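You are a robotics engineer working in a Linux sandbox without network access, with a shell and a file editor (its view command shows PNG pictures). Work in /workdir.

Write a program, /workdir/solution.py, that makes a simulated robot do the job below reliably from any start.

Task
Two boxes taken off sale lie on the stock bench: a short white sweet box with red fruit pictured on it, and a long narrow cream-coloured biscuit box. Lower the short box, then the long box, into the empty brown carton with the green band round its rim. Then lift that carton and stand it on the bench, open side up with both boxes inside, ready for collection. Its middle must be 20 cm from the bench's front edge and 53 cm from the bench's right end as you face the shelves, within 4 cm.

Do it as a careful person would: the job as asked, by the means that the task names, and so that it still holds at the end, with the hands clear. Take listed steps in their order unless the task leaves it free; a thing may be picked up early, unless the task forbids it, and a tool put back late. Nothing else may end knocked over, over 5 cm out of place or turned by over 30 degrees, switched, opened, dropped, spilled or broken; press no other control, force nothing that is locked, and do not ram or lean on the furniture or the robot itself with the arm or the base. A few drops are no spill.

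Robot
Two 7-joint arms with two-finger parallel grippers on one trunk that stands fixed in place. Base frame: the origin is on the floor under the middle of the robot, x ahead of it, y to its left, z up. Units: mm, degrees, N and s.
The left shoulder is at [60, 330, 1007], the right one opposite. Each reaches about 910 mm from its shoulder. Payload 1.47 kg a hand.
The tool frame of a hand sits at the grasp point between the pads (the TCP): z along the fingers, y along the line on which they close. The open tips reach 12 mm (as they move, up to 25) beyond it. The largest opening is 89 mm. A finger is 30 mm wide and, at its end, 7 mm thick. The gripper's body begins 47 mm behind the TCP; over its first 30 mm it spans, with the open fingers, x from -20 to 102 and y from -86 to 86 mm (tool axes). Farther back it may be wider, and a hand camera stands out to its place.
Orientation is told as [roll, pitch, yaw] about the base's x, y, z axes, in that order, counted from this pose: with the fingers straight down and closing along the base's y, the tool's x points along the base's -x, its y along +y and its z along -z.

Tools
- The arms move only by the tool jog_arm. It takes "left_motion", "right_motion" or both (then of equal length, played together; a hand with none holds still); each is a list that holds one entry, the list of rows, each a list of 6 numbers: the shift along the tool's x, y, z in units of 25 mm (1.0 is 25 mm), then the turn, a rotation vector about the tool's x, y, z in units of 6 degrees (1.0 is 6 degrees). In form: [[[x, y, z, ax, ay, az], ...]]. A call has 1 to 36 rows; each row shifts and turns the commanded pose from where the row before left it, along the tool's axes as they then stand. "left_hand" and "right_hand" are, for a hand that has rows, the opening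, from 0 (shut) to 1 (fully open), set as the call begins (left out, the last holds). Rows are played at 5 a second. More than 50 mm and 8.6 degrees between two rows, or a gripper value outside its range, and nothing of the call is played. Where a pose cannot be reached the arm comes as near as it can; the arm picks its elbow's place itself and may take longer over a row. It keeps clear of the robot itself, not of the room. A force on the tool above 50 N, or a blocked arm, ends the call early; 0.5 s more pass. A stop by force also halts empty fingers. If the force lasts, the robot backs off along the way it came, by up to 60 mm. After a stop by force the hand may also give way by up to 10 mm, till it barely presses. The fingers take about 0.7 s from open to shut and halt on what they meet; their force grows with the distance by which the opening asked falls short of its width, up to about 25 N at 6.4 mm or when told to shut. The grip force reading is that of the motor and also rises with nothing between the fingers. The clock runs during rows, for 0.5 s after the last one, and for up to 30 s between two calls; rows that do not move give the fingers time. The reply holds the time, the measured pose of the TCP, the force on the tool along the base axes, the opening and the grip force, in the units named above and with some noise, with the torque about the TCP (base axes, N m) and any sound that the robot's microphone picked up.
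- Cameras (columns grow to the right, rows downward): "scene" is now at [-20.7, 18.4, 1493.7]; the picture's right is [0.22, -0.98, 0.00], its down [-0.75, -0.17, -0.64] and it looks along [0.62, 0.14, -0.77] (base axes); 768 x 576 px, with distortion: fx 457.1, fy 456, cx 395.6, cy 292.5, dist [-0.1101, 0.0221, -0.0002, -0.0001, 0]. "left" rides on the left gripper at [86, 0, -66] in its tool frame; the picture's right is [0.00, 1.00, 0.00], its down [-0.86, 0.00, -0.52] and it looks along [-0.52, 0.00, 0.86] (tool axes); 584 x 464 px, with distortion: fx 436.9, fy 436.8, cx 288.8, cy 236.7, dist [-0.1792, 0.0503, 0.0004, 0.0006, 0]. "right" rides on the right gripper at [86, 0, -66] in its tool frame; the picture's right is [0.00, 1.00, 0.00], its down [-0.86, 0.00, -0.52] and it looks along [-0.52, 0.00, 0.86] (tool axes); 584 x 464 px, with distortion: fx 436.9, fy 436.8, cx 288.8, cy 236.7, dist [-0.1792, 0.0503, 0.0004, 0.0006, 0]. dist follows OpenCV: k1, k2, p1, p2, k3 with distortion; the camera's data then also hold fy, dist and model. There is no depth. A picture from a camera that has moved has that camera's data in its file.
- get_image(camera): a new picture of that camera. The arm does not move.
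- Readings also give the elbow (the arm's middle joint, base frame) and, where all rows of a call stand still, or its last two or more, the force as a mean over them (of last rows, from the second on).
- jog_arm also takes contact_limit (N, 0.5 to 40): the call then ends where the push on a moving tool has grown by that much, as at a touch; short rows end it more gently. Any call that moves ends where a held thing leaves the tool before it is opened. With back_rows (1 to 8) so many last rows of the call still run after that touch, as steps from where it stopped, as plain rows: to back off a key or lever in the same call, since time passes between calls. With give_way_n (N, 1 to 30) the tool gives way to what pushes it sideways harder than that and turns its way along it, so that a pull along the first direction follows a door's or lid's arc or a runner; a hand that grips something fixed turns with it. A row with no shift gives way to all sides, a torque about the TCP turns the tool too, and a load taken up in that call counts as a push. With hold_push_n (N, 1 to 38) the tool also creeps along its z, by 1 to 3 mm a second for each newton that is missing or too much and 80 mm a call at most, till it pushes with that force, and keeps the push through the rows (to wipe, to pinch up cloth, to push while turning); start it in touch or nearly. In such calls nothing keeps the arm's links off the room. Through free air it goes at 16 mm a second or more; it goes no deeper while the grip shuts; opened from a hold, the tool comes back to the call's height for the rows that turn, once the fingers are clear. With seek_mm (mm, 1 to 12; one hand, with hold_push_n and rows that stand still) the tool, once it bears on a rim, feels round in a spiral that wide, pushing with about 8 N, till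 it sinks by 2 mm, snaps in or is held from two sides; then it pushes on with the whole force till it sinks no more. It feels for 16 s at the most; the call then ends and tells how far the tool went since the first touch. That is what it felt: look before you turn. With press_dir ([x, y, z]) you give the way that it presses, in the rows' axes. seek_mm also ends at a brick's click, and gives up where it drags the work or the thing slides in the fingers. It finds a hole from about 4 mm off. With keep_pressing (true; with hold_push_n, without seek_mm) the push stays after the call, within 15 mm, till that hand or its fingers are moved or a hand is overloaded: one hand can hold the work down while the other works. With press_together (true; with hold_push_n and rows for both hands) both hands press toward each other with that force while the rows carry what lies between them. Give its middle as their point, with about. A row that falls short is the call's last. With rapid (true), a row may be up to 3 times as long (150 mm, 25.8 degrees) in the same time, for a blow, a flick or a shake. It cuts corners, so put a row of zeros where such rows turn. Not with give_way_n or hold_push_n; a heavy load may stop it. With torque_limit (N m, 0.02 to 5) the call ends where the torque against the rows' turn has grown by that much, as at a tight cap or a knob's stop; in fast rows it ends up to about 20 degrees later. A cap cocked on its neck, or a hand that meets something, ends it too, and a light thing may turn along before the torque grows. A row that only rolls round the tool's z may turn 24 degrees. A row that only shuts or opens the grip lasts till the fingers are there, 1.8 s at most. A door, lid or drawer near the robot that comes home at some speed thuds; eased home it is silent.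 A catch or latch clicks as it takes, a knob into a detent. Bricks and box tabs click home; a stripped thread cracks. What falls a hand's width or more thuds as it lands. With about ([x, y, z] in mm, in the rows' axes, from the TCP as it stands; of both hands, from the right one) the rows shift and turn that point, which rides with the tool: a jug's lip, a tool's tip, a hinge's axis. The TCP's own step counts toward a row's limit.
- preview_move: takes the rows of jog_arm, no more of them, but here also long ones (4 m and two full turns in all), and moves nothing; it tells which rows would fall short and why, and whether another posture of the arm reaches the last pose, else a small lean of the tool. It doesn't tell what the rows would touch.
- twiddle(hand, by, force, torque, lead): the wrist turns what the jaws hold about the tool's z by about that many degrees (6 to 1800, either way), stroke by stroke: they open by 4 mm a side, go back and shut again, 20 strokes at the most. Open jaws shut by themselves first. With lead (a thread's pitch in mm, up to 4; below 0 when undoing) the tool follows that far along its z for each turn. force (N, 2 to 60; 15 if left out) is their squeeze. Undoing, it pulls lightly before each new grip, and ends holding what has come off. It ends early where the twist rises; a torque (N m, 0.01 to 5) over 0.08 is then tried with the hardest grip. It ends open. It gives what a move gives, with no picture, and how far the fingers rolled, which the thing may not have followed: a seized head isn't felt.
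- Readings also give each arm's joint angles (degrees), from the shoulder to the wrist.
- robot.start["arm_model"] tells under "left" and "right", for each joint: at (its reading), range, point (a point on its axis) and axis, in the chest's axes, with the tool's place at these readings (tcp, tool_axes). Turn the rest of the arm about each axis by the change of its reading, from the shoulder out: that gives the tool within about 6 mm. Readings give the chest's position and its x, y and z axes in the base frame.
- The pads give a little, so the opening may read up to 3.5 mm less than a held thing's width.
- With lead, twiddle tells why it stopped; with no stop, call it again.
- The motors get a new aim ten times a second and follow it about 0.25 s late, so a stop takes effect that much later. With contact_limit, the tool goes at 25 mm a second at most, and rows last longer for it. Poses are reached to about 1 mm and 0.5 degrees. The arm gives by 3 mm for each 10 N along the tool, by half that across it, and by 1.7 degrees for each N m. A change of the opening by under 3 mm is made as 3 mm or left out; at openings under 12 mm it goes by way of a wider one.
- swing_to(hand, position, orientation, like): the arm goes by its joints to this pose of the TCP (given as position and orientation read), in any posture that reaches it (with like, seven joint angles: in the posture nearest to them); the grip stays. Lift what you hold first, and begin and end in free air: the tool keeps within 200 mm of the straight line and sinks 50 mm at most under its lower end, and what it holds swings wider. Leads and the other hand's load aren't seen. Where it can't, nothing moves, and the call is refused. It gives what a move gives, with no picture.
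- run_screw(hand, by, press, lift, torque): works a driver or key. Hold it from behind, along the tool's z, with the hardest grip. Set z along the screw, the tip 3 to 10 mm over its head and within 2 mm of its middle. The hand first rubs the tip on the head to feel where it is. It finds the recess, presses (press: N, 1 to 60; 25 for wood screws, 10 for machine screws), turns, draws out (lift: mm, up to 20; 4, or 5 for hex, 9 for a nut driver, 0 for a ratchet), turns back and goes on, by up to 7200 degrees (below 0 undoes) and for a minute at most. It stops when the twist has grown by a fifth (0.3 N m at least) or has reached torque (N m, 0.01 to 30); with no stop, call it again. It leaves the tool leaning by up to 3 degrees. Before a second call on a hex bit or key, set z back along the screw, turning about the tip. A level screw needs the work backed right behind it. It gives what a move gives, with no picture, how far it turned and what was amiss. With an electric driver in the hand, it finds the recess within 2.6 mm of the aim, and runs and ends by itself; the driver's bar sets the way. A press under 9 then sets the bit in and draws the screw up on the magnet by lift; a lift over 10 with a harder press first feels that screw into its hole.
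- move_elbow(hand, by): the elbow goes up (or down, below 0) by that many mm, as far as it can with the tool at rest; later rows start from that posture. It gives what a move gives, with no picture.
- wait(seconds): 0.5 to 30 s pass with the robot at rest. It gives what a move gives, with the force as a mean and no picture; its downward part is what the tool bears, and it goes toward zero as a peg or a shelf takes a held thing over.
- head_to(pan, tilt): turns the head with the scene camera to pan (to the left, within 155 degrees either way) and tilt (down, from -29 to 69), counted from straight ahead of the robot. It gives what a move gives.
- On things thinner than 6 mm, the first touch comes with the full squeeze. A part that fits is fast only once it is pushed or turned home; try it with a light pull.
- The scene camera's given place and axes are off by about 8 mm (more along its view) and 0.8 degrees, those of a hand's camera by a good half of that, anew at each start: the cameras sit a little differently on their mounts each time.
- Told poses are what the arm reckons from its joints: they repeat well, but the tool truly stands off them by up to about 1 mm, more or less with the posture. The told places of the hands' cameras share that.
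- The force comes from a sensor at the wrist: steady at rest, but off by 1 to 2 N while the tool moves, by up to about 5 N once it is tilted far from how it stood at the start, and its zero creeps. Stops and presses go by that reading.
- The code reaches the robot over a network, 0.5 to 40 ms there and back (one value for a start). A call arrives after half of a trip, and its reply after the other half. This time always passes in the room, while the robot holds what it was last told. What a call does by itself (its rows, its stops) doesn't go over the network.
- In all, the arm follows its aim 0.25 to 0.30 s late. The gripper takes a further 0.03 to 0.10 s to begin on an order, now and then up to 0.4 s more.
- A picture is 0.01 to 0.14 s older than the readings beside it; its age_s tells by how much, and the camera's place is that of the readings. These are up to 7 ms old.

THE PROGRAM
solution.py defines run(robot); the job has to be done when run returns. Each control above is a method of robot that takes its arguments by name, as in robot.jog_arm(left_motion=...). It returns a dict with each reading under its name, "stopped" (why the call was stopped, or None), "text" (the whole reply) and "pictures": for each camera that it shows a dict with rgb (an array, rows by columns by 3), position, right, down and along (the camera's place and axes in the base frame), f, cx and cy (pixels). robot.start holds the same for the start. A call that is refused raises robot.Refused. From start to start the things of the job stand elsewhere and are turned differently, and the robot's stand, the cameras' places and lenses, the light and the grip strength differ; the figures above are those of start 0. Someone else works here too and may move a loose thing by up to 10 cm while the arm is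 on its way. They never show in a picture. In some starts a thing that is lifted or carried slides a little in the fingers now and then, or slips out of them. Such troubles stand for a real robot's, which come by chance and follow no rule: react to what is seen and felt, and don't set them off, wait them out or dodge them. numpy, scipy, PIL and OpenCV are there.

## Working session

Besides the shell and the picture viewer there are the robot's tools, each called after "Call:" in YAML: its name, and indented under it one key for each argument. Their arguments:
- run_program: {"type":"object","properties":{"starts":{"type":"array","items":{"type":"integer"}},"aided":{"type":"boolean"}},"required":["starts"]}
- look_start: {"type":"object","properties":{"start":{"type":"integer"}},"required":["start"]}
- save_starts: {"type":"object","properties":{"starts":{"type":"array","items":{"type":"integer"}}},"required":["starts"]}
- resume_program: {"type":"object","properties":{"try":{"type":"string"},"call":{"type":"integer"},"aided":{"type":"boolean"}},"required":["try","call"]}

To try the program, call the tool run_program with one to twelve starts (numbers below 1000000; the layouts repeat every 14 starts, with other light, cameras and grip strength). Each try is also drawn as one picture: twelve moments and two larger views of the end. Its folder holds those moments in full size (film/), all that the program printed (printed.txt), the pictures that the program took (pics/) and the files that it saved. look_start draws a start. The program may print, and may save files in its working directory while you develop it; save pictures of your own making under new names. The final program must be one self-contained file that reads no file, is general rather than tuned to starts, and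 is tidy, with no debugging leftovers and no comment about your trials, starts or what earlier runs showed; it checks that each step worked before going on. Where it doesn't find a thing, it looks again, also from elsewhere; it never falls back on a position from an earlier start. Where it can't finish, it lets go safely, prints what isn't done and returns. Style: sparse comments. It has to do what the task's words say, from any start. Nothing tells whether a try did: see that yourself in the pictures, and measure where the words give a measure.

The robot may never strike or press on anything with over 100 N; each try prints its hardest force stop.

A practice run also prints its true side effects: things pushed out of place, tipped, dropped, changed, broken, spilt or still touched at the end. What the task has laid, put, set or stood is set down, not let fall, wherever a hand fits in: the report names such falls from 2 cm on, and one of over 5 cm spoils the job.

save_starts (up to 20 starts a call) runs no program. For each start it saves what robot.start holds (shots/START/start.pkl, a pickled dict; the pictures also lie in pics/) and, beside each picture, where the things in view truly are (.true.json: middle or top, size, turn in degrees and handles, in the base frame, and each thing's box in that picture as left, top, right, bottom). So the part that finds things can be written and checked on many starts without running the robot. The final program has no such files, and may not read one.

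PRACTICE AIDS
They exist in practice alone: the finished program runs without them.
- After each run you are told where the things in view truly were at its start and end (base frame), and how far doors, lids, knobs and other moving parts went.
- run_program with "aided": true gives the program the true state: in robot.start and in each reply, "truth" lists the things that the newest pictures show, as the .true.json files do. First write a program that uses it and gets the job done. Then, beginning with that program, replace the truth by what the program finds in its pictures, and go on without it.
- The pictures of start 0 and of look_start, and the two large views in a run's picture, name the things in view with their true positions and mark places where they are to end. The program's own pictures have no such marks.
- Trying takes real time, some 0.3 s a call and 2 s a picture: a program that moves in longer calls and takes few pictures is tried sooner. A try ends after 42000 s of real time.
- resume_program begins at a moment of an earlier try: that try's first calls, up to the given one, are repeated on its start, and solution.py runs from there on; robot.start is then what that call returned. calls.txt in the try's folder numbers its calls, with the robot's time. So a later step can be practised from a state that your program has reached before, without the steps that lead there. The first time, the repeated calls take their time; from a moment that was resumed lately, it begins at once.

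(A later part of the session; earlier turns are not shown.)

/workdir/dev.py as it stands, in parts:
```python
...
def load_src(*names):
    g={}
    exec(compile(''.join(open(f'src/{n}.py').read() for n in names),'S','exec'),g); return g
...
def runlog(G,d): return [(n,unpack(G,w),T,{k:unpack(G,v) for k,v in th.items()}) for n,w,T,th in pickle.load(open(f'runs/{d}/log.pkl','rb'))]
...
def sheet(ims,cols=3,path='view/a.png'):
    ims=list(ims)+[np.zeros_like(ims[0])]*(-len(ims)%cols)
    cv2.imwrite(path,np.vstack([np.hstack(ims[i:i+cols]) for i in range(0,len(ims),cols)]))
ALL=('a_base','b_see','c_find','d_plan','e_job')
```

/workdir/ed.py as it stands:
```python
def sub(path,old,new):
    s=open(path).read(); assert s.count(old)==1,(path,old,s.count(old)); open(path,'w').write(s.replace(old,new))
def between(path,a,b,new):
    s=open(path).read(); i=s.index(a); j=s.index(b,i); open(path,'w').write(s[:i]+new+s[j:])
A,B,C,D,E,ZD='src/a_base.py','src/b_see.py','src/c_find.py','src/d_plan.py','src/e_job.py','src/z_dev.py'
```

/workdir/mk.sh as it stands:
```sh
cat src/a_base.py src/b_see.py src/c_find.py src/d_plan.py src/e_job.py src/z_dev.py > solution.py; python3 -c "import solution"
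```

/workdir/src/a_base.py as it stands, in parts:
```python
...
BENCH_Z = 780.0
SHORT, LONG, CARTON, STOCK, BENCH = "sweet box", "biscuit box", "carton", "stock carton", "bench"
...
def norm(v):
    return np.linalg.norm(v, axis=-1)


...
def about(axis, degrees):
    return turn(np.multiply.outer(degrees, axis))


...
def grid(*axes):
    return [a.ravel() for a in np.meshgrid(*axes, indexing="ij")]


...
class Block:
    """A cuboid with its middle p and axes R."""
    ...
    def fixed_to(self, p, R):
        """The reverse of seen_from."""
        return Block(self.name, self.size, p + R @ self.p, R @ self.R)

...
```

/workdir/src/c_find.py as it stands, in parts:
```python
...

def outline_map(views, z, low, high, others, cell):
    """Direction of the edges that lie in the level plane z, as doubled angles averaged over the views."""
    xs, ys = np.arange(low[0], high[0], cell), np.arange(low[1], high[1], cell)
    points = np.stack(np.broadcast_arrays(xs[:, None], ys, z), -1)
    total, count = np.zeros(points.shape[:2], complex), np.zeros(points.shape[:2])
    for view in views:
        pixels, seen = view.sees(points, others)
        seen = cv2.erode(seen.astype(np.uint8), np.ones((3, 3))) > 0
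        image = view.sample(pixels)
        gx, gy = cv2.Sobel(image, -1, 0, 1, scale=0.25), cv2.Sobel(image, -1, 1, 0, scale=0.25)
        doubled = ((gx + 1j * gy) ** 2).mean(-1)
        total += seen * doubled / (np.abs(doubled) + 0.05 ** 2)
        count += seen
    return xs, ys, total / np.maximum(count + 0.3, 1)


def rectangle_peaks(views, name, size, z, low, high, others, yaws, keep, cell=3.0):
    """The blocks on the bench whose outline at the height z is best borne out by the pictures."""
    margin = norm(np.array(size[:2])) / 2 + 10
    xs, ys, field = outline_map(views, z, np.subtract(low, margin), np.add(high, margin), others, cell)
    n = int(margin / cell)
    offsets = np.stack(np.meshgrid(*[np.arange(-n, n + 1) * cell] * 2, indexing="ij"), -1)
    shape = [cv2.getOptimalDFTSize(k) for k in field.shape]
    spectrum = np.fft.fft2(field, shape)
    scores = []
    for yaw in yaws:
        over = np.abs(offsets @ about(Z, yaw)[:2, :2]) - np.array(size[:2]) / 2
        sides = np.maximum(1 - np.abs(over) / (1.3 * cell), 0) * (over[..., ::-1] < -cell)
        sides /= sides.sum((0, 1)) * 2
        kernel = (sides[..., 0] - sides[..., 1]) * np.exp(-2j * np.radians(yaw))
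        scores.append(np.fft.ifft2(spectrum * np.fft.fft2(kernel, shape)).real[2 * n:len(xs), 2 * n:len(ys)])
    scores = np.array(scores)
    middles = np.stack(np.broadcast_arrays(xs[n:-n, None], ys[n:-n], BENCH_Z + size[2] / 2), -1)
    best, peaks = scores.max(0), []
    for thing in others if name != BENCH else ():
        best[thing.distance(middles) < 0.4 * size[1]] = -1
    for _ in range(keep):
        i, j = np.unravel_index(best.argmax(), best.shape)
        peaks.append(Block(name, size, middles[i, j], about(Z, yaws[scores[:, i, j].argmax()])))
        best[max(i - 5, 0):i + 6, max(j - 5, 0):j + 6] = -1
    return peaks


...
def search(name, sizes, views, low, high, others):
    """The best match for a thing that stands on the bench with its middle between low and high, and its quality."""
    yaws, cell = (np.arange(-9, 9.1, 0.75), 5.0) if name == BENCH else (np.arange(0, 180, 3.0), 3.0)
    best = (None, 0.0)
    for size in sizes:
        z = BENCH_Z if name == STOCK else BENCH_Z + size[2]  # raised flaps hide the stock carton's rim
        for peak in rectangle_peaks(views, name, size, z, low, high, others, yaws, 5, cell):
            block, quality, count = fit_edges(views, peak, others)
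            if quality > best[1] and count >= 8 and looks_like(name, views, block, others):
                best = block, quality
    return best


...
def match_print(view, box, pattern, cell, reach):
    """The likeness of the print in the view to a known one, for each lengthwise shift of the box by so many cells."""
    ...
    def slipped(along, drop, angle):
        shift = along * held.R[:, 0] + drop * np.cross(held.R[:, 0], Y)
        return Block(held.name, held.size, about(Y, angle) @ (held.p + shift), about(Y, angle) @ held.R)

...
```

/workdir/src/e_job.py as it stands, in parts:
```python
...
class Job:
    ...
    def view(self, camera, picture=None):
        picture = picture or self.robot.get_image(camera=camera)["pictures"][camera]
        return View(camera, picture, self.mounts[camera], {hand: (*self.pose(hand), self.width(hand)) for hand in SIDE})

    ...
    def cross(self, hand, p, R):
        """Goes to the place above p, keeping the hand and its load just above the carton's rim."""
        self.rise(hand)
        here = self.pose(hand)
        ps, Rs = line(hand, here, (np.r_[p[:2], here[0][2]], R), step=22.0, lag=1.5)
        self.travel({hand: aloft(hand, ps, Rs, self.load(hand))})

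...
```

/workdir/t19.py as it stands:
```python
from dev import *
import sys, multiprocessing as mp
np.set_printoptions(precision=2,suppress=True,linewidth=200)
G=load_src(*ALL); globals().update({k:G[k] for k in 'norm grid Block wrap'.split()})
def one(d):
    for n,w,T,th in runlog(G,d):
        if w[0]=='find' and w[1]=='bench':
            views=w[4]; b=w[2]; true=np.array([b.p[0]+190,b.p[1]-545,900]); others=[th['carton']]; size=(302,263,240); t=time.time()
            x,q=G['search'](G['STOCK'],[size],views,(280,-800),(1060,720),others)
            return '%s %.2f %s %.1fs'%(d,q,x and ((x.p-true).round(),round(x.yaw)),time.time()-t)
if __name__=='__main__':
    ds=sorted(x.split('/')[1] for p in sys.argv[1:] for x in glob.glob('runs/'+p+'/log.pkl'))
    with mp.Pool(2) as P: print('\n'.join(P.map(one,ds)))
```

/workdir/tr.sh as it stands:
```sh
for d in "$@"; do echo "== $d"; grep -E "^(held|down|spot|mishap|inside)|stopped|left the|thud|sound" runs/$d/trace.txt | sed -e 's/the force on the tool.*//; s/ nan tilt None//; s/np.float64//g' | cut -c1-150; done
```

```bash
cd /workdir && export OMP_NUM_THREADS=1 OPENBLAS_NUM_THREADS=1; cat > t20.py <<'E'
from dev import *
import sys
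np.set_printoptions(precision=2,suppress=True,linewidth=200)
G=load_src(*ALL); globals().update({k:G[k] for k in 'norm grid Block wrap'.split()}); ims=[]
for d in sys.argv[1:]:
    for n,w,T,th in runlog(G,d):
        if w[0]=='find' and w[1]=='bench':
            views=w[4]; b=w[2]; true=np.array([b.p[0]+190,b.p[1]-545,900]); others=[th['carton']]; size=(302,263,240)
            xs,ys,f=G['outline_map'](views,780,(250,-850),(1250,850),others,3.)
            hsv=np.stack([np.angle(f)%(2*np.pi)/np.pi*90,np.full(f.shape,255),np.clip(abs(f)*300,0,255)],-1).astype(np.uint8)
            im=cv2.cvtColor(hsv,cv2.COLOR_HSV2BGR)
            P=G['rectangle_peaks'](views,'x',size,780,(280,-800),(1060,720),others,np.arange(0,180,3.),30,3.)
            for k,p in enumerate(P): cv2.putText(im,str(k),(int((p.p[1]+850)/3),int((p.p[0]-250)/3)),0,.35,(255,255,255),1)
            print(d,[k for k,p in enumerate(P) if norm(p.p-true)<35]); ims.append(im); break
sheet(ims,2)
E
python3 t20.py 017_start4 020_start17 020_start18 020_start19 020_start22 021_start23
```

```text
017_start4 [16, 19]
020_start17 [10, 14]
020_start18 [18, 24]
020_start19 [7, 8]
020_start22 [8, 18, 22]
021_start23 [5, 12, 19]
```

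View /workdir/view/a.png

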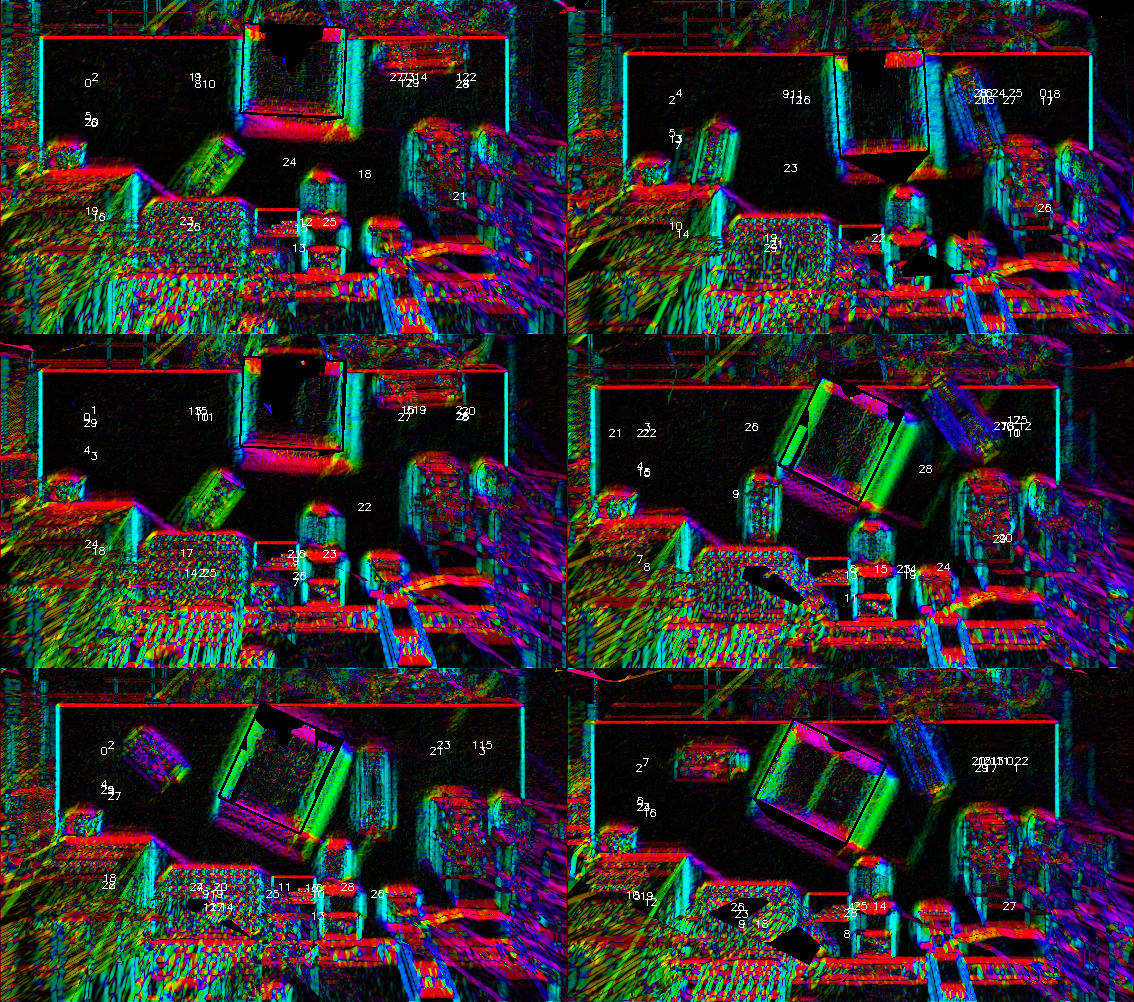

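```bash
cd /workdir && export OMP_NUM_THREADS=1 OPENBLAS_NUM_THREADS=1; python3 - <<'E'
from ed import *
sub(C,"""        z = BENCH_Z if name == STOCK else BENCH_Z + size[2]  # raised flaps hide the stock carton's rim
        for peak in rectangle_peaks(views, name, size, z, low, high, others, yaws, 5, cell):""","""        z, keep = (BENCH_Z, 45) if name == STOCK else (BENCH_Z + size[2], 5)  # raised flaps hide the stock carton's rim
        for peak in rectangle_peaks(views, name, size, z, low, high, others, yaws, keep, cell):""")
E
time python3 t19.py '017_*' '018_*' '019_*' '020_*' '021_*'
```

```text
017_start13 0.83 (array([-1., -1.,  0.]), 0) 5.1s
017_start2 0.72 (array([-17., -19.,   0.]), 90) 4.6s
017_start4 0.84 (array([-0., -1.,  0.]), 0) 4.5s
017_start6 0.72 (array([ 2., -1.,  0.]), 0) 5.2s
017_start9 0.75 (array([-3.,  2.,  0.]), 0) 4.7s
018_start12 0.80 (array([-1.,  1.,  0.]), 0) 4.4s
018_start9 0.68 (array([-2.,  2.,  0.]), 0) 5.0s
019_start16 0.71 (array([-19., -18.,   0.]), 90) 5.0s
019_start20 0.76 (array([-1., -1.,  0.]), 0) 4.9s
019_start21 0.83 (array([0., 1., 0.]), 0) 4.9s
019_start25 0.73 (array([ 1., -2.,  0.]), 0) 4.8s
020_start15 0.75 (array([-0.,  2.,  0.]), 0) 4.8s
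020_start17 0.76 (array([-19., -21.,   0.]), 90) 4.7s
020_start18 0.82 (array([0., 0., 0.]), 0) 4.8s
020_start19 0.75 (array([ 1., -3.,  0.]), 0) 4.5s
020_start22 0.81 (array([-0., -0.,  0.]), 0) 4.7s
020_start23 0.77 (array([-1.,  4.,  0.]), 0) 4.7s
021_start17 0.76 (array([-18., -20.,   0.]), 90) 4.6s
021_start18 0.83 (array([0., 0., 0.]), 0) 5.2s
021_start19 0.76 (array([ 1., -3.,  0.]), 0) 5.4s
021_start23 0.77 (array([-1.,  5.,  0.]), 0) 5.2s
real	1m8.009s
user	1m51.108s
sys	0m4.940s
```

```bash
cd /workdir && sh tr.sh 021_start17 021_start18 021_start19 021_start23; sh tr.sh 019_start18; grep -h "^held" runs/019_*/trace.txt runs/018*/trace.txt | awk '{for(i=1;i<=NF;i++) if($i ~ /^q/) print $i}' | sort | uniq -c | head -30
```

```text
== 021_start17
held [-1.9  0.  13.3] -> [-1.9 -0.  13. ] [-0.  -0.4 -0. ] q0.87 err [-0.4 -0.6  0.1]
spot 55.4 [-54.  -6. -90.] -90.0
held [-1.9  0.  13.3] -> [-2. -0. 13.] [ 0. -1. -0.] q0.82 err [-0.7  1.2  1. ]
spot 55.4 [-54.  -6. -90.] -90.0
    #48 t88.5 r [503.5, 83.5, 824.4] [0.2, 9.0, 93.7] w45.9 g5.2 F[-0.2, 0.3, 0.4] stopped in row 4 (right hand): 
down 1.2 [0.6 0.4 1.2]
inside sweet box [ 60. 159.  50.] [506.1  83.5 810. ] 3.6 err [1.1 1.5 0. ]
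held [-1.4  0.   9.9] -> [-1.2 -0.  10.1] [-0.  -0.2 -0. ] q0.82 err [-0.9 -0.2  0.6]
spot 30.4 [ 42.  -0. -92.] 90.0
held [-1.4  0.   9.9] -> [-1.3 -0.  11. ] [-0.  -0.2 -0. ] q0.71 err [ 0.8 -0.3  0.3]
spot 30.4 [ 42.  -0. -92.] 90.0
    #90 t167.2 l [599.7, 93.9, 818.5] [-0.1, 8.1, -86.5] w49.9 g4.4 F[0.6, -0.3, 0.3] stopped in row 4 (left hand): 
down -0.6 [ 0.4 -0.5 -0.6]
inside biscuit box [ 61.1 226.1  46. ] [598.7  95.3 808. ] 5.0 err [-1.3  0.3  0. ]
    #114 t209.8 l [602.5, -20.7, 995.7] [0.4, 9.8, -176.4] w8.7 g27.6 F[-0.1, 1.8, -1.4] r [618.9, -276.8, 993.3] [0.1, 0.4, -176.6] w9.6 g27.4 F[-1.0
down [(-0.09999999999990905), (0.0)]
== 021_start18
held [ 0.  0. 12.] -> [ 0.3 -0.  12.2] [0.  0.6 0. ] q0.80 err [-0.1  1.2  0.7]
spot 43.7 [ 42. -18. -90.] 90.0
held [ 0.  0. 12.] -> [ 0.2 -0.  11.8] [0.  0.6 0. ] q0.80 err [-0.8  0.3  0.6]
spot 43.7 [ 42. -18. -90.] 90.0
    #48 t87.9 r [478.5, 69.8, 821.9] [0.0, -0.7, -2.6] w46.3 g6.1 F[-0.3, -0.1, -0.7] stopped in row 4 (right hand): 
down 0.1 [ 0.5 -0.1  0.1]
inside sweet box [ 60. 156.  50.] [478.4  67.2 810. ] 87.5 err [-0.6 -1.8  0. ]
held [-1.4  0.   9.9] -> [-1.4 -0.  11.3] [-0.  0.  0.] q0.82 err [-0.2 -0.9 -0.4]
spot 49.0 [-48.  -0. -92.] 90.0
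held [-1.4  0.   9.9] -> [ 3.4 -0.  19. ] [-0.  10.9  0. ] q0.63 err [-5.1  0.2 -6.7]
spot 61.6 [-54.   0. -92.] 90.0
    #92 t178.6 l [457.5, -26.2, 821.9] [-0.2, -2.5, -2.6] w49.7 g4.7 F[0.5, 0.3, 0.0] stopped in row 4 (left hand): 
down -5.3 [-0.2 -0.3 -5.3]
inside biscuit box [ 62.8 226.   46. ] [454.6 -28.  808. ] 86.4 err [-0.4 -1.   0. ]
    #116 t221.6 l [567.3, -55.2, 994.6] [0.2, 5.1, 177.5] w9.1 g27.8 F[0.0, 0.4, -1.6] r [552.8, -349.4, 993.9] [0.1, 0.0, 177.3] w9.9 g27.5 F[0.0, 0.
down [(0.3000000000000682), (0.39999999999997726)]
== 021_start19
mishap the fingers missed the sweet box
held [-2.1  0.  14.7] -> [-1.2 -0.  14.3] [ 0.  -2.3  0. ] q0.84 err [-1.   1.6  1.5]
spot 58.0 [-54.   6. -90.] 90.0
held [-2.1  0.  14.7] -> [-4.4  0.  14.9] [-0.  -8.4 -0. ] q0.62 err [ 3.   2.2 -0.6]
spot 65.6 [-60.   6. -90.] 90.0
    #86 t157.3 r [610.5, -59.7, 824.2] [-7.3, 16.4, 61.8] w45.6 g3.0 F[0.4, -0.1, 0.8] stopped in row 4 (right hand): 
down -1.2 [ 0.2 -1.2 -1.2]
inside sweet box [156.4  59.3  50. ] [607.4 -61.7 810. ] 61.2 err [-1.6  1.3  0. ]
held [10. -0. 10.] -> [ 9.8 -0.  12.8] [ 0.  -1.2  0. ] q0.70 err [-0.2 -0.2  0.8]
spot 37.8 [ 36.   0. -92.] 90.0
held [10. -0. 10.] -> [ 9.3 -0.  13.1] [ 0. -2.  0.] q0.56 err [0.5 0.1 1.2]
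spot 36.0 [ 42.   0. -92.] 90.0
    #130 t244.1 l [527.0, -1.8, 821.1] [0.2, 2.3, 63.9] w44.1 g3.7 F[-0.5, -0.1, -0.5] stopped in row 4 (left hand): 
down 0.3 [-0.4 -0.6  0.3]
inside biscuit box [226.5  63.   46. ] [520.2  -8.6 808. ] 62.2 err [-2.8  2.4  0. ]
    #154 t285.5 l [665.0, -133.0, 1022.0] [-0.2, 35.0, 153.7] w8.4 g27.7 F[0.7, 2.8, -5.3] r [551.0, -363.9, 1010.6] [-1.1, 0.1, 154.2] w9.1 g28.0 F[-
    #155 t287.3 l [664.2, -133.3, 1012.0] [0.8, 35.4, 154.7] w8.4 g27.9 F[1.4, 2.2, -2.3] stopped in row 6 (left hand): 
    #156 t288.4 r [550.7, -364.3, 1010.1] [-0.1, 0.1, 154.2] w8.7 g28.3 F[-1.0, -0.4, 1.2] stopped in row 3 (right hand): 
down [(8.399999999999977), (17.399999999999977)]
== 021_start23
held [ 0.  0. 12.] -> [ 0.7 -0.  11.6] [ 0.  -0.3  0. ] q0.89 err [0.8 1.2 0.8]
spot 54.5 [ 48.   6. -90.] -90.0
held [ 0.  0. 12.] -> [ 1.9 -0.  11.3] [ 0. -0.  0.] q0.80 err [-0.7  1.5  3.1]
spot 54.6 [ 48.   6. -90.] -90.0
    #48 t85.3 r [603.9, -46.9, 824.0] [0.0, -0.1, 153.6] w46.5 g5.6 F[-0.4, 0.3, 0.3] stopped in row 4 (right hand): 
down 2.7 [-0.2  0.2  2.7]
inside sweet box [ 61. 157.  50.] [603.7 -48.2 810. ] 64.8 err [-2.3  1.8  0. ]
held [10. -0. 10.] -> [10.2 -0.  10.2] [0.  0.1 0. ] q0.86 err [ 0.2 -0.4  0.3]
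spot 41.0 [-48.  -0. -92.] -90.0
held [10. -0. 10.] -> [11.3 -0.  11.3] [0.  2.3 0. ] q0.69 err [ 1.3 -1.4  0.7]
spot 40.6 [-48.  -0. -92.] -90.0
    #91 t172.2 l [558.5, -130.6, 819.4] [-0.2, -2.0, 152.9] w50.4 g4.0 F[-0.3, 0.3, -0.2] stopped in row 4 (left hand): 
down -0.4 [ 0.1 -0.7 -0.4]
inside biscuit box [ 62.1 225.8  46. ] [ 566.4 -135.8  808. ] 64.4 err [ 0.4 -0.8  0. ]
    #115 t212.8 l [675.3, -119.1, 1004.2] [0.1, 35.1, 153.5] w9.4 g28.0 F[0.5, -0.9, 0.0] r [544.7, -381.9, 992.7] [0.0, 0.2, 153.2] w9.4 g27.7 F[-0.3
down [(0.3000000000000682), (0.10000000000002274)]
== 019_start18
mishap the sweet box has been moved
held [ 0.  0. 12.] -> [ 0.5 -0.  11.4] [0.  0.9 0. ] q0.78 err [-1.1  1.3  0.6]
spot 43.7 [ 42. -18. -90.] 90.0
held [ 0.  0. 12.] -> [-0.4  0.  11.5] [0.  0.4 0. ] q0.79 err [-0.1  0.7  1.4]
spot 43.7 [ 42. -18. -90.] 90.0
    #89 t173.6 r [476.6, 70.3, 822.1] [-0.2, -0.5, -2.8] w46.3 g6.0 F[-0.7, -0.2, 0.5] stopped in row 4 (right hand): 
down 0.6 [-0.5  0.1  0.6]
inside sweet box [ 60.9 157.2  50. ] [478.2  69.3 810. ] 86.1 err [ 0.2 -0.7  0. ]
held [-1.4  0.   9.9] -> [-1.6  0.  10.5] [-0. -0. -0.] q0.81 err [-0.3 -0.9  0.8]
spot 47.0 [-48.   0. -92.] 90.0
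held [-1.4  0.   9.9] -> [ 2.2 -0.  19.9] [-0.  10.9  0. ] q0.65 err [-5.5 -0.4 -7.7]
spot 68.1 [-54.   0. -92.] 90.0
    #133 t265.2 l [456.2, -25.4, 828.8] [-0.1, -2.8, -2.5] w49.7 g4.3 F[0.2, 0.7, -0.8] stopped in row 4 (left hand): 
down 0.8 [-0.   0.4  0.8]
inside biscuit box [ 62.7 230.2  46. ] [455.8 -27.8 808. ] 84.9 err [-2.2 -0.8  0. ]
    #157 t308.3 l [567.0, -52.7, 994.8] [0.2, 5.2, 177.6] w9.1 g27.8 F[0.4, -0.4, -2.0] r [554.7, -347.3, 993.6] [0.0, 0.1, 177.5] w9.9 g28.4 F[-0.6, 
down [(0.39999999999997726), (0.0)]
      1 q0.54
      2 q0.58
      1 q0.60
      1 q0.62
      2 q0.64
      1 q0.65
      2 q0.66
      1 q0.67
      1 q0.68
      2 q0.69
      1 q0.70
      2 q0.71
      3 q0.73
      2 q0.75
      2 q0.77
      3 q0.78
      2 q0.79
      6 q0.80
      6 q0.81
      4 q0.82
      2 q0.83
      1 q0.84
      5 q0.85
      6 q0.86
      3 q0.87
      3 q0.88
      2 q0.90
```

```bash
cd /workdir && export OMP_NUM_THREADS=1 OPENBLAS_NUM_THREADS=1; cp src/c_find.py bak/c_find_v3b.py; python3 - <<'E'
from ed import *
between(C,"    def slipped(along","def clutter_points",'''    def slipped(along, drop, angle, twist):
        turned = about(Y, angle) @ about(held.R[:, 2], twist)
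        return Block(held.name, held.size, turned @ (held.p + along * held.R[:, 0] + drop * np.cross(held.R[:, 0], Y)), turned @ held.R)

    def scores(slip, cell, reach):
        shifts, likeness = match_print(view, slipped(*slip).fixed_to(*view.tool), patterns[cell], cell, reach)
        return shifts, likeness - 0.004 * np.abs(slip[0] + shifts) - 0.002 * np.abs(slip[1:]).sum()

    rough = []
    for drop, angle in zip(*grid(np.arange(-4, 25, 4.0), np.arange(-48, 49, 6.0))):
        shifts, score = scores((0.0, drop, angle, 0.0), 1.5, 24)
        rough.append((score.max(), shifts[score.argmax()], drop, angle, 0.0))
    starts = np.array([np.zeros(5)] + sorted(rough)[-3:])[:, 1:]
    fits = [minimize(lambda slip: -scores(slip, 0.7, 0)[1][0], start, method="Nelder-Mead",
                     options=dict(initial_simplex=start + 2.0 * np.eye(5, 4), xatol=0.3, fatol=0.003, maxfev=120)) for start in starts]
    best = min(fits, key=lambda fit: fit.fun + 0.04 * (fit is not fits[0]))
    return slipped(*best.x), -best.fun


''')
E
cat > t12.py <<'E'
from dev import *
import sys, multiprocessing as mp
np.set_printoptions(precision=1,suppress=True,linewidth=200)
G=load_src(*ALL)
def one(d):
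    out=[]
    for n,w,T,th in runlog(G,d):
        if w[0]=='grasped': ref=w[3][0]
        if w[0]=='held':
            v,held,tr=w[5][0],w[1],T[w[1].name]['centre']; t=time.time()
            h,q=G['fit_held'](ref,v,held); b=h.fixed_to(*v.tool)
            out.append('%s %d %s %s %s q%.2f err %s | was %s q%.2f err %s %.1fs'%(d,n,held.name[:5],h.p-held.p,G['turn_of'](h.R@held.R.T),q,(b.p-tr)@b.R,G['turn_of'](w[2].R@held.R.T)[1].round(1),w[4],(w[3].p-tr)@b.R,time.time()-t))
    return out
if __name__=='__main__':
    ds=sorted(x.split('/')[1] for p in sys.argv[1:] for x in glob.glob('runs/'+p+'/log.pkl'))
    with mp.Pool(2) as P: print('\n'.join(sum(P.map(one,ds),[])))
E
python3 t12.py '018_*' '019_*' '021_*'
```

```text
018_start12 38 sweet [ 0.1 -0.1  0.1] [-0.1  0.2  0.7] q0.86 err [-1.2  1.6  0.7] | was -0.0 q0.78 err [-1.3  1.5  0.8] 2.8s
018_start12 41 sweet [-0.2  0.4  0.8] [ 0.3  0.6 -2.1] q0.85 err [-0.8  1.3  1.5] | was -0.0 q0.80 err [-0.6  1.7  2.3] 3.1s
018_start12 80 biscu [ 0.3 -0.1  1.1] [ 0.  -0.2 -0.6] q0.86 err [-0.2 -0.3  0.6] | was -0.0 q0.85 err [-0.5 -0.4 -0.8] 4.3s
018_start12 83 biscu [1.1 0.4 3.8] [-0.  -0.1  2.2] q0.73 err [ 0.6 -1.5 -1.5] | was 0.0 q0.58 err [ 0.5 -1.  -2.7] 4.6s
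018_start9 38 sweet [ 0.1 -0.  -0.5] [ 0.  -0.6 -0.2] q0.89 err [-0.5 -0.5  0.4] | was 0.0 q0.88 err [-0.6 -0.5 -0.1] 3.2s
018_start9 41 sweet [ 0.3 -0.   0. ] [ 0.  -0.4 -0.7] q0.83 err [-1.  -0.2  0.5] | was 0.0 q0.69 err [-0.3 -0.3  0.6] 3.6s
018_start9 81 biscu [-2.  -0.   6.5] [ 0.  -5.4 -0.2] q0.67 err [ 1.   0.3 -0.4] | was -8.7 q0.60 err [-0.3  0.3  0.9] 4.8s
018_start9 85 biscu [-2.4 -0.4  6. ] [ 0.1 -6.2 -2.3] q0.61 err [1.1 1.1 0.2] | was 1.8 q0.54 err [ 4.8  0.6 -5.6] 4.1s
018_start9 93 biscu [-3.7 -0.4  3.6] [  0.2 -10.2  -2.5] q0.66 err [-0.7  0.3  2.8] | was 0.0 q0.58 err [ 3.9 -0.2 -1.7] 5.6s
019_start16 38 sweet [ 0.1 -0.   0.2] [0.  0.9 0.2] q0.88 err [0.2 0.2 0.7] | was 1.2 q0.88 err [0.6 0.2 0.8] 2.5s
019_start16 41 sweet [ 0.3 -0.   0.4] [-0.   1.  -0.1] q0.85 err [ 0.7 -0.3  0.8] | was 0.8 q0.86 err [ 0.5 -0.3  0.6] 2.6s
019_start16 80 biscu [ 0.2 -0.   0.6] [ 0. -0. -0.] q0.86 err [-0.2  0.4  0.8] | was -0.1 q0.86 err [-0.2  0.4  0.9] 5.0s
019_start16 83 biscu [-0.  -0.   0.5] [ 0.1 -0.9 -1. ] q0.82 err [-0.5 -0.3  1.1] | was -0.1 q0.75 err [-0.1 -0.4  1. ] 4.6s
019_start20 38 sweet [0.3 0.  0.4] [0.  0.2 0.2] q0.87 err [-1.3  0.5  0.4] | was -0.1 q0.86 err [-1.2  0.5  0.8] 4.0s
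019_start20 41 sweet [ 0.3 -0.   0.4] [ 0.  -0.3 -1.1] q0.86 err [-0.6  0.5  1. ] | was -0.4 q0.82 err [-0.2  0.5  1.6] 3.9s
019_start20 80 biscu [0.3 0.  0.8] [-0.   0.3  0.2] q0.88 err [-1.2  0.4  0.7] | was -0.2 q0.86 err [-1.4  0.4  1.1] 4.2s
019_start20 84 biscu [-0.5  0.  -0.4] [ 0.3  0.1 -2.3] q0.85 err [-2.7  0.1  1.8] | was 1.7 q0.66 err [-1.9  0.1  1.2] 3.9s
019_start21 38 sweet [ 0.7 -0.  -0.2] [-0.   0.  -0.6] q0.87 err [0.4 0.4 1.4] | was -0.4 q0.86 err [0.5 0.4 1.9] 3.7s
019_start21 41 sweet [ 1.1 -0.  -0.3] [ 0.  -0.2 -0.6] q0.85 err [ 0.4 -0.1  2.2] | was -0.8 q0.83 err [ 0.2 -0.1  2.6] 3.3s
019_start21 80 biscu [ 0.1 -0.   0.6] [ 0.1 -0.  -0.4] q0.81 err [-1.3  0.1  0.1] | was -0.2 q0.81 err [-1.4  0.1  0.6] 3.6s
019_start21 83 biscu [ 0.4 -0.   0.2] [ 0.2 -0.1 -1.2] q0.69 err [-1.   0.3  0.5] | was 0.1 q0.64 err [-1.   0.3  0.3] 3.5s
019_start25 38 sweet [ 0.2 -0.   0.1] [-0.   0.1 -0.1] q0.89 err [1.  0.3 0.1] | was -0.7 q0.90 err [0.6 0.3 0.3] 3.4s
019_start25 41 sweet [ 0.1  0.  -0.1] [-0.  -0.2  0.2] q0.88 err [ 0.1 -0.3  1.2] | was -0.4 q0.87 err [-0.2 -0.3  1.2] 3.3s
019_start25 80 biscu [ 0.3 -0.   0.4] [ 0.  -0.3 -0. ] q0.85 err [1.8 0.9 1.5] | was -0.0 q0.85 err [2.  0.9 1.3] 4.7s
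019_start25 83 biscu [ 0.3 -0.   0.6] [ 0.1 -0.6 -0.8] q0.82 err [ 1.5 -1.4  1.4] | was 0.4 q0.78 err [ 1.8 -1.4  1.1] 4.0s
021_start17 38 sweet [ 0.1 -0.   0. ] [ 0.   0.  -0.2] q0.87 err [-0.1 -0.6 -0.2] | was -0.4 q0.87 err [-0.3 -0.6  0. ] 2.9s
021_start17 41 sweet [ 0.6  0.  -0. ] [-0.1 -0.1  0.6] q0.83 err [-0.6 -0.5  0.8] | was -1.0 q0.82 err [-1.3 -0.5  1. ] 3.1s
021_start17 80 biscu [ 0.1 -0.   0.3] [ 0.1 -0.2 -0.5] q0.81 err [-1.   0.1  0.4] | was -0.2 q0.82 err [-1.   0.1  0.6] 3.8s
021_start17 83 biscu [ 0.2 -0.   0.3] [ 0.2 -0.4 -1.5] q0.77 err [-0.4 -0.7  1.1] | was -0.2 q0.71 err [-0.4 -0.8  0.3] 3.7s
021_start18 38 sweet [ 0.1 -0.   0.1] [-0.   0.2 -0.3] q0.80 err [ 0.4 -1.1  0.8] | was 0.6 q0.80 err [ 0.7 -1.1  0.7] 2.9s
021_start18 41 sweet [ 0.4 -0.  -0.2] [-0.   0.7 -0.4] q0.80 err [ 0.9 -0.3  0.6] | was 0.6 q0.80 err [ 0.8 -0.3  0.6] 3.3s
021_start18 80 biscu [-0.  -0.   0.8] [ 0.  -0.3 -0.1] q0.82 err [-1.   0.2  0.2] | was 0.0 q0.82 err [-0.9  0.2 -0.4] 4.2s
021_start18 84 biscu [0.6 0.  1.9] [-0.4  1.4  3.2] q0.81 err [-0.1 -0.  -0.2] | was 10.9 q0.63 err [ 4.9  0.3 -6.9] 3.8s
021_start19 75 sweet [ 0.5  0.  -0.1] [-0.  -2.6  0. ] q0.84 err [-1.1  1.8  1.2] | was -2.3 q0.84 err [-0.8  1.8  1.5] 3.5s
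021_start19 78 sweet [ 1.1  0.1 -0.2] [-0.6 -4.   3.3] q0.80 err [-0.   1.5  0.1] | was -8.4 q0.62 err [-3.3  1.5 -1. ] 4.1s
021_start19 119 biscu [-0.3  0.   2.2] [-0.  -1.7  0. ] q0.69 err [-0.4 -0.1  1.4] | was -1.2 q0.70 err [-0.3 -0.1  0.8] 4.1s
021_start19 123 biscu [-0.3  0.3  3.1] [-0.  -1.1  1.9] q0.71 err [0.2 0.1 1.2] | was -2.0 q0.56 err [-0.3  0.4  1.2] 4.4s
021_start23 38 sweet [ 0.6 -0.   0. ] [-0.   0.1 -0. ] q0.87 err [-1.3  0.8  0.4] | was -0.3 q0.89 err [-1.2  0.8  0.8] 3.2s
021_start23 41 sweet [ 1.1 -0.  -0.3] [ 0.  -0.5 -0.5] q0.84 err [-2.1  1.   2.7] | was -0.0 q0.80 err [-1.3  1.   3.1] 3.8s
021_start23 80 biscu [ 0.  -0.   0.2] [ 0.  -0.3 -0. ] q0.86 err [-0.2  0.5  0.3] | was 0.1 q0.86 err [-0.   0.5  0.3] 3.7s
021_start23 83 biscu [-0.1 -0.3  0.4] [ 0.  -0.3 -1.6] q0.78 err [ 0.5 -0.4  1.1] | was 2.3 q0.69 err [ 1.9 -0.7  0.2] 3.6s
```

```bash
cd /workdir && sh mk.sh
```

```text
(no output)
```

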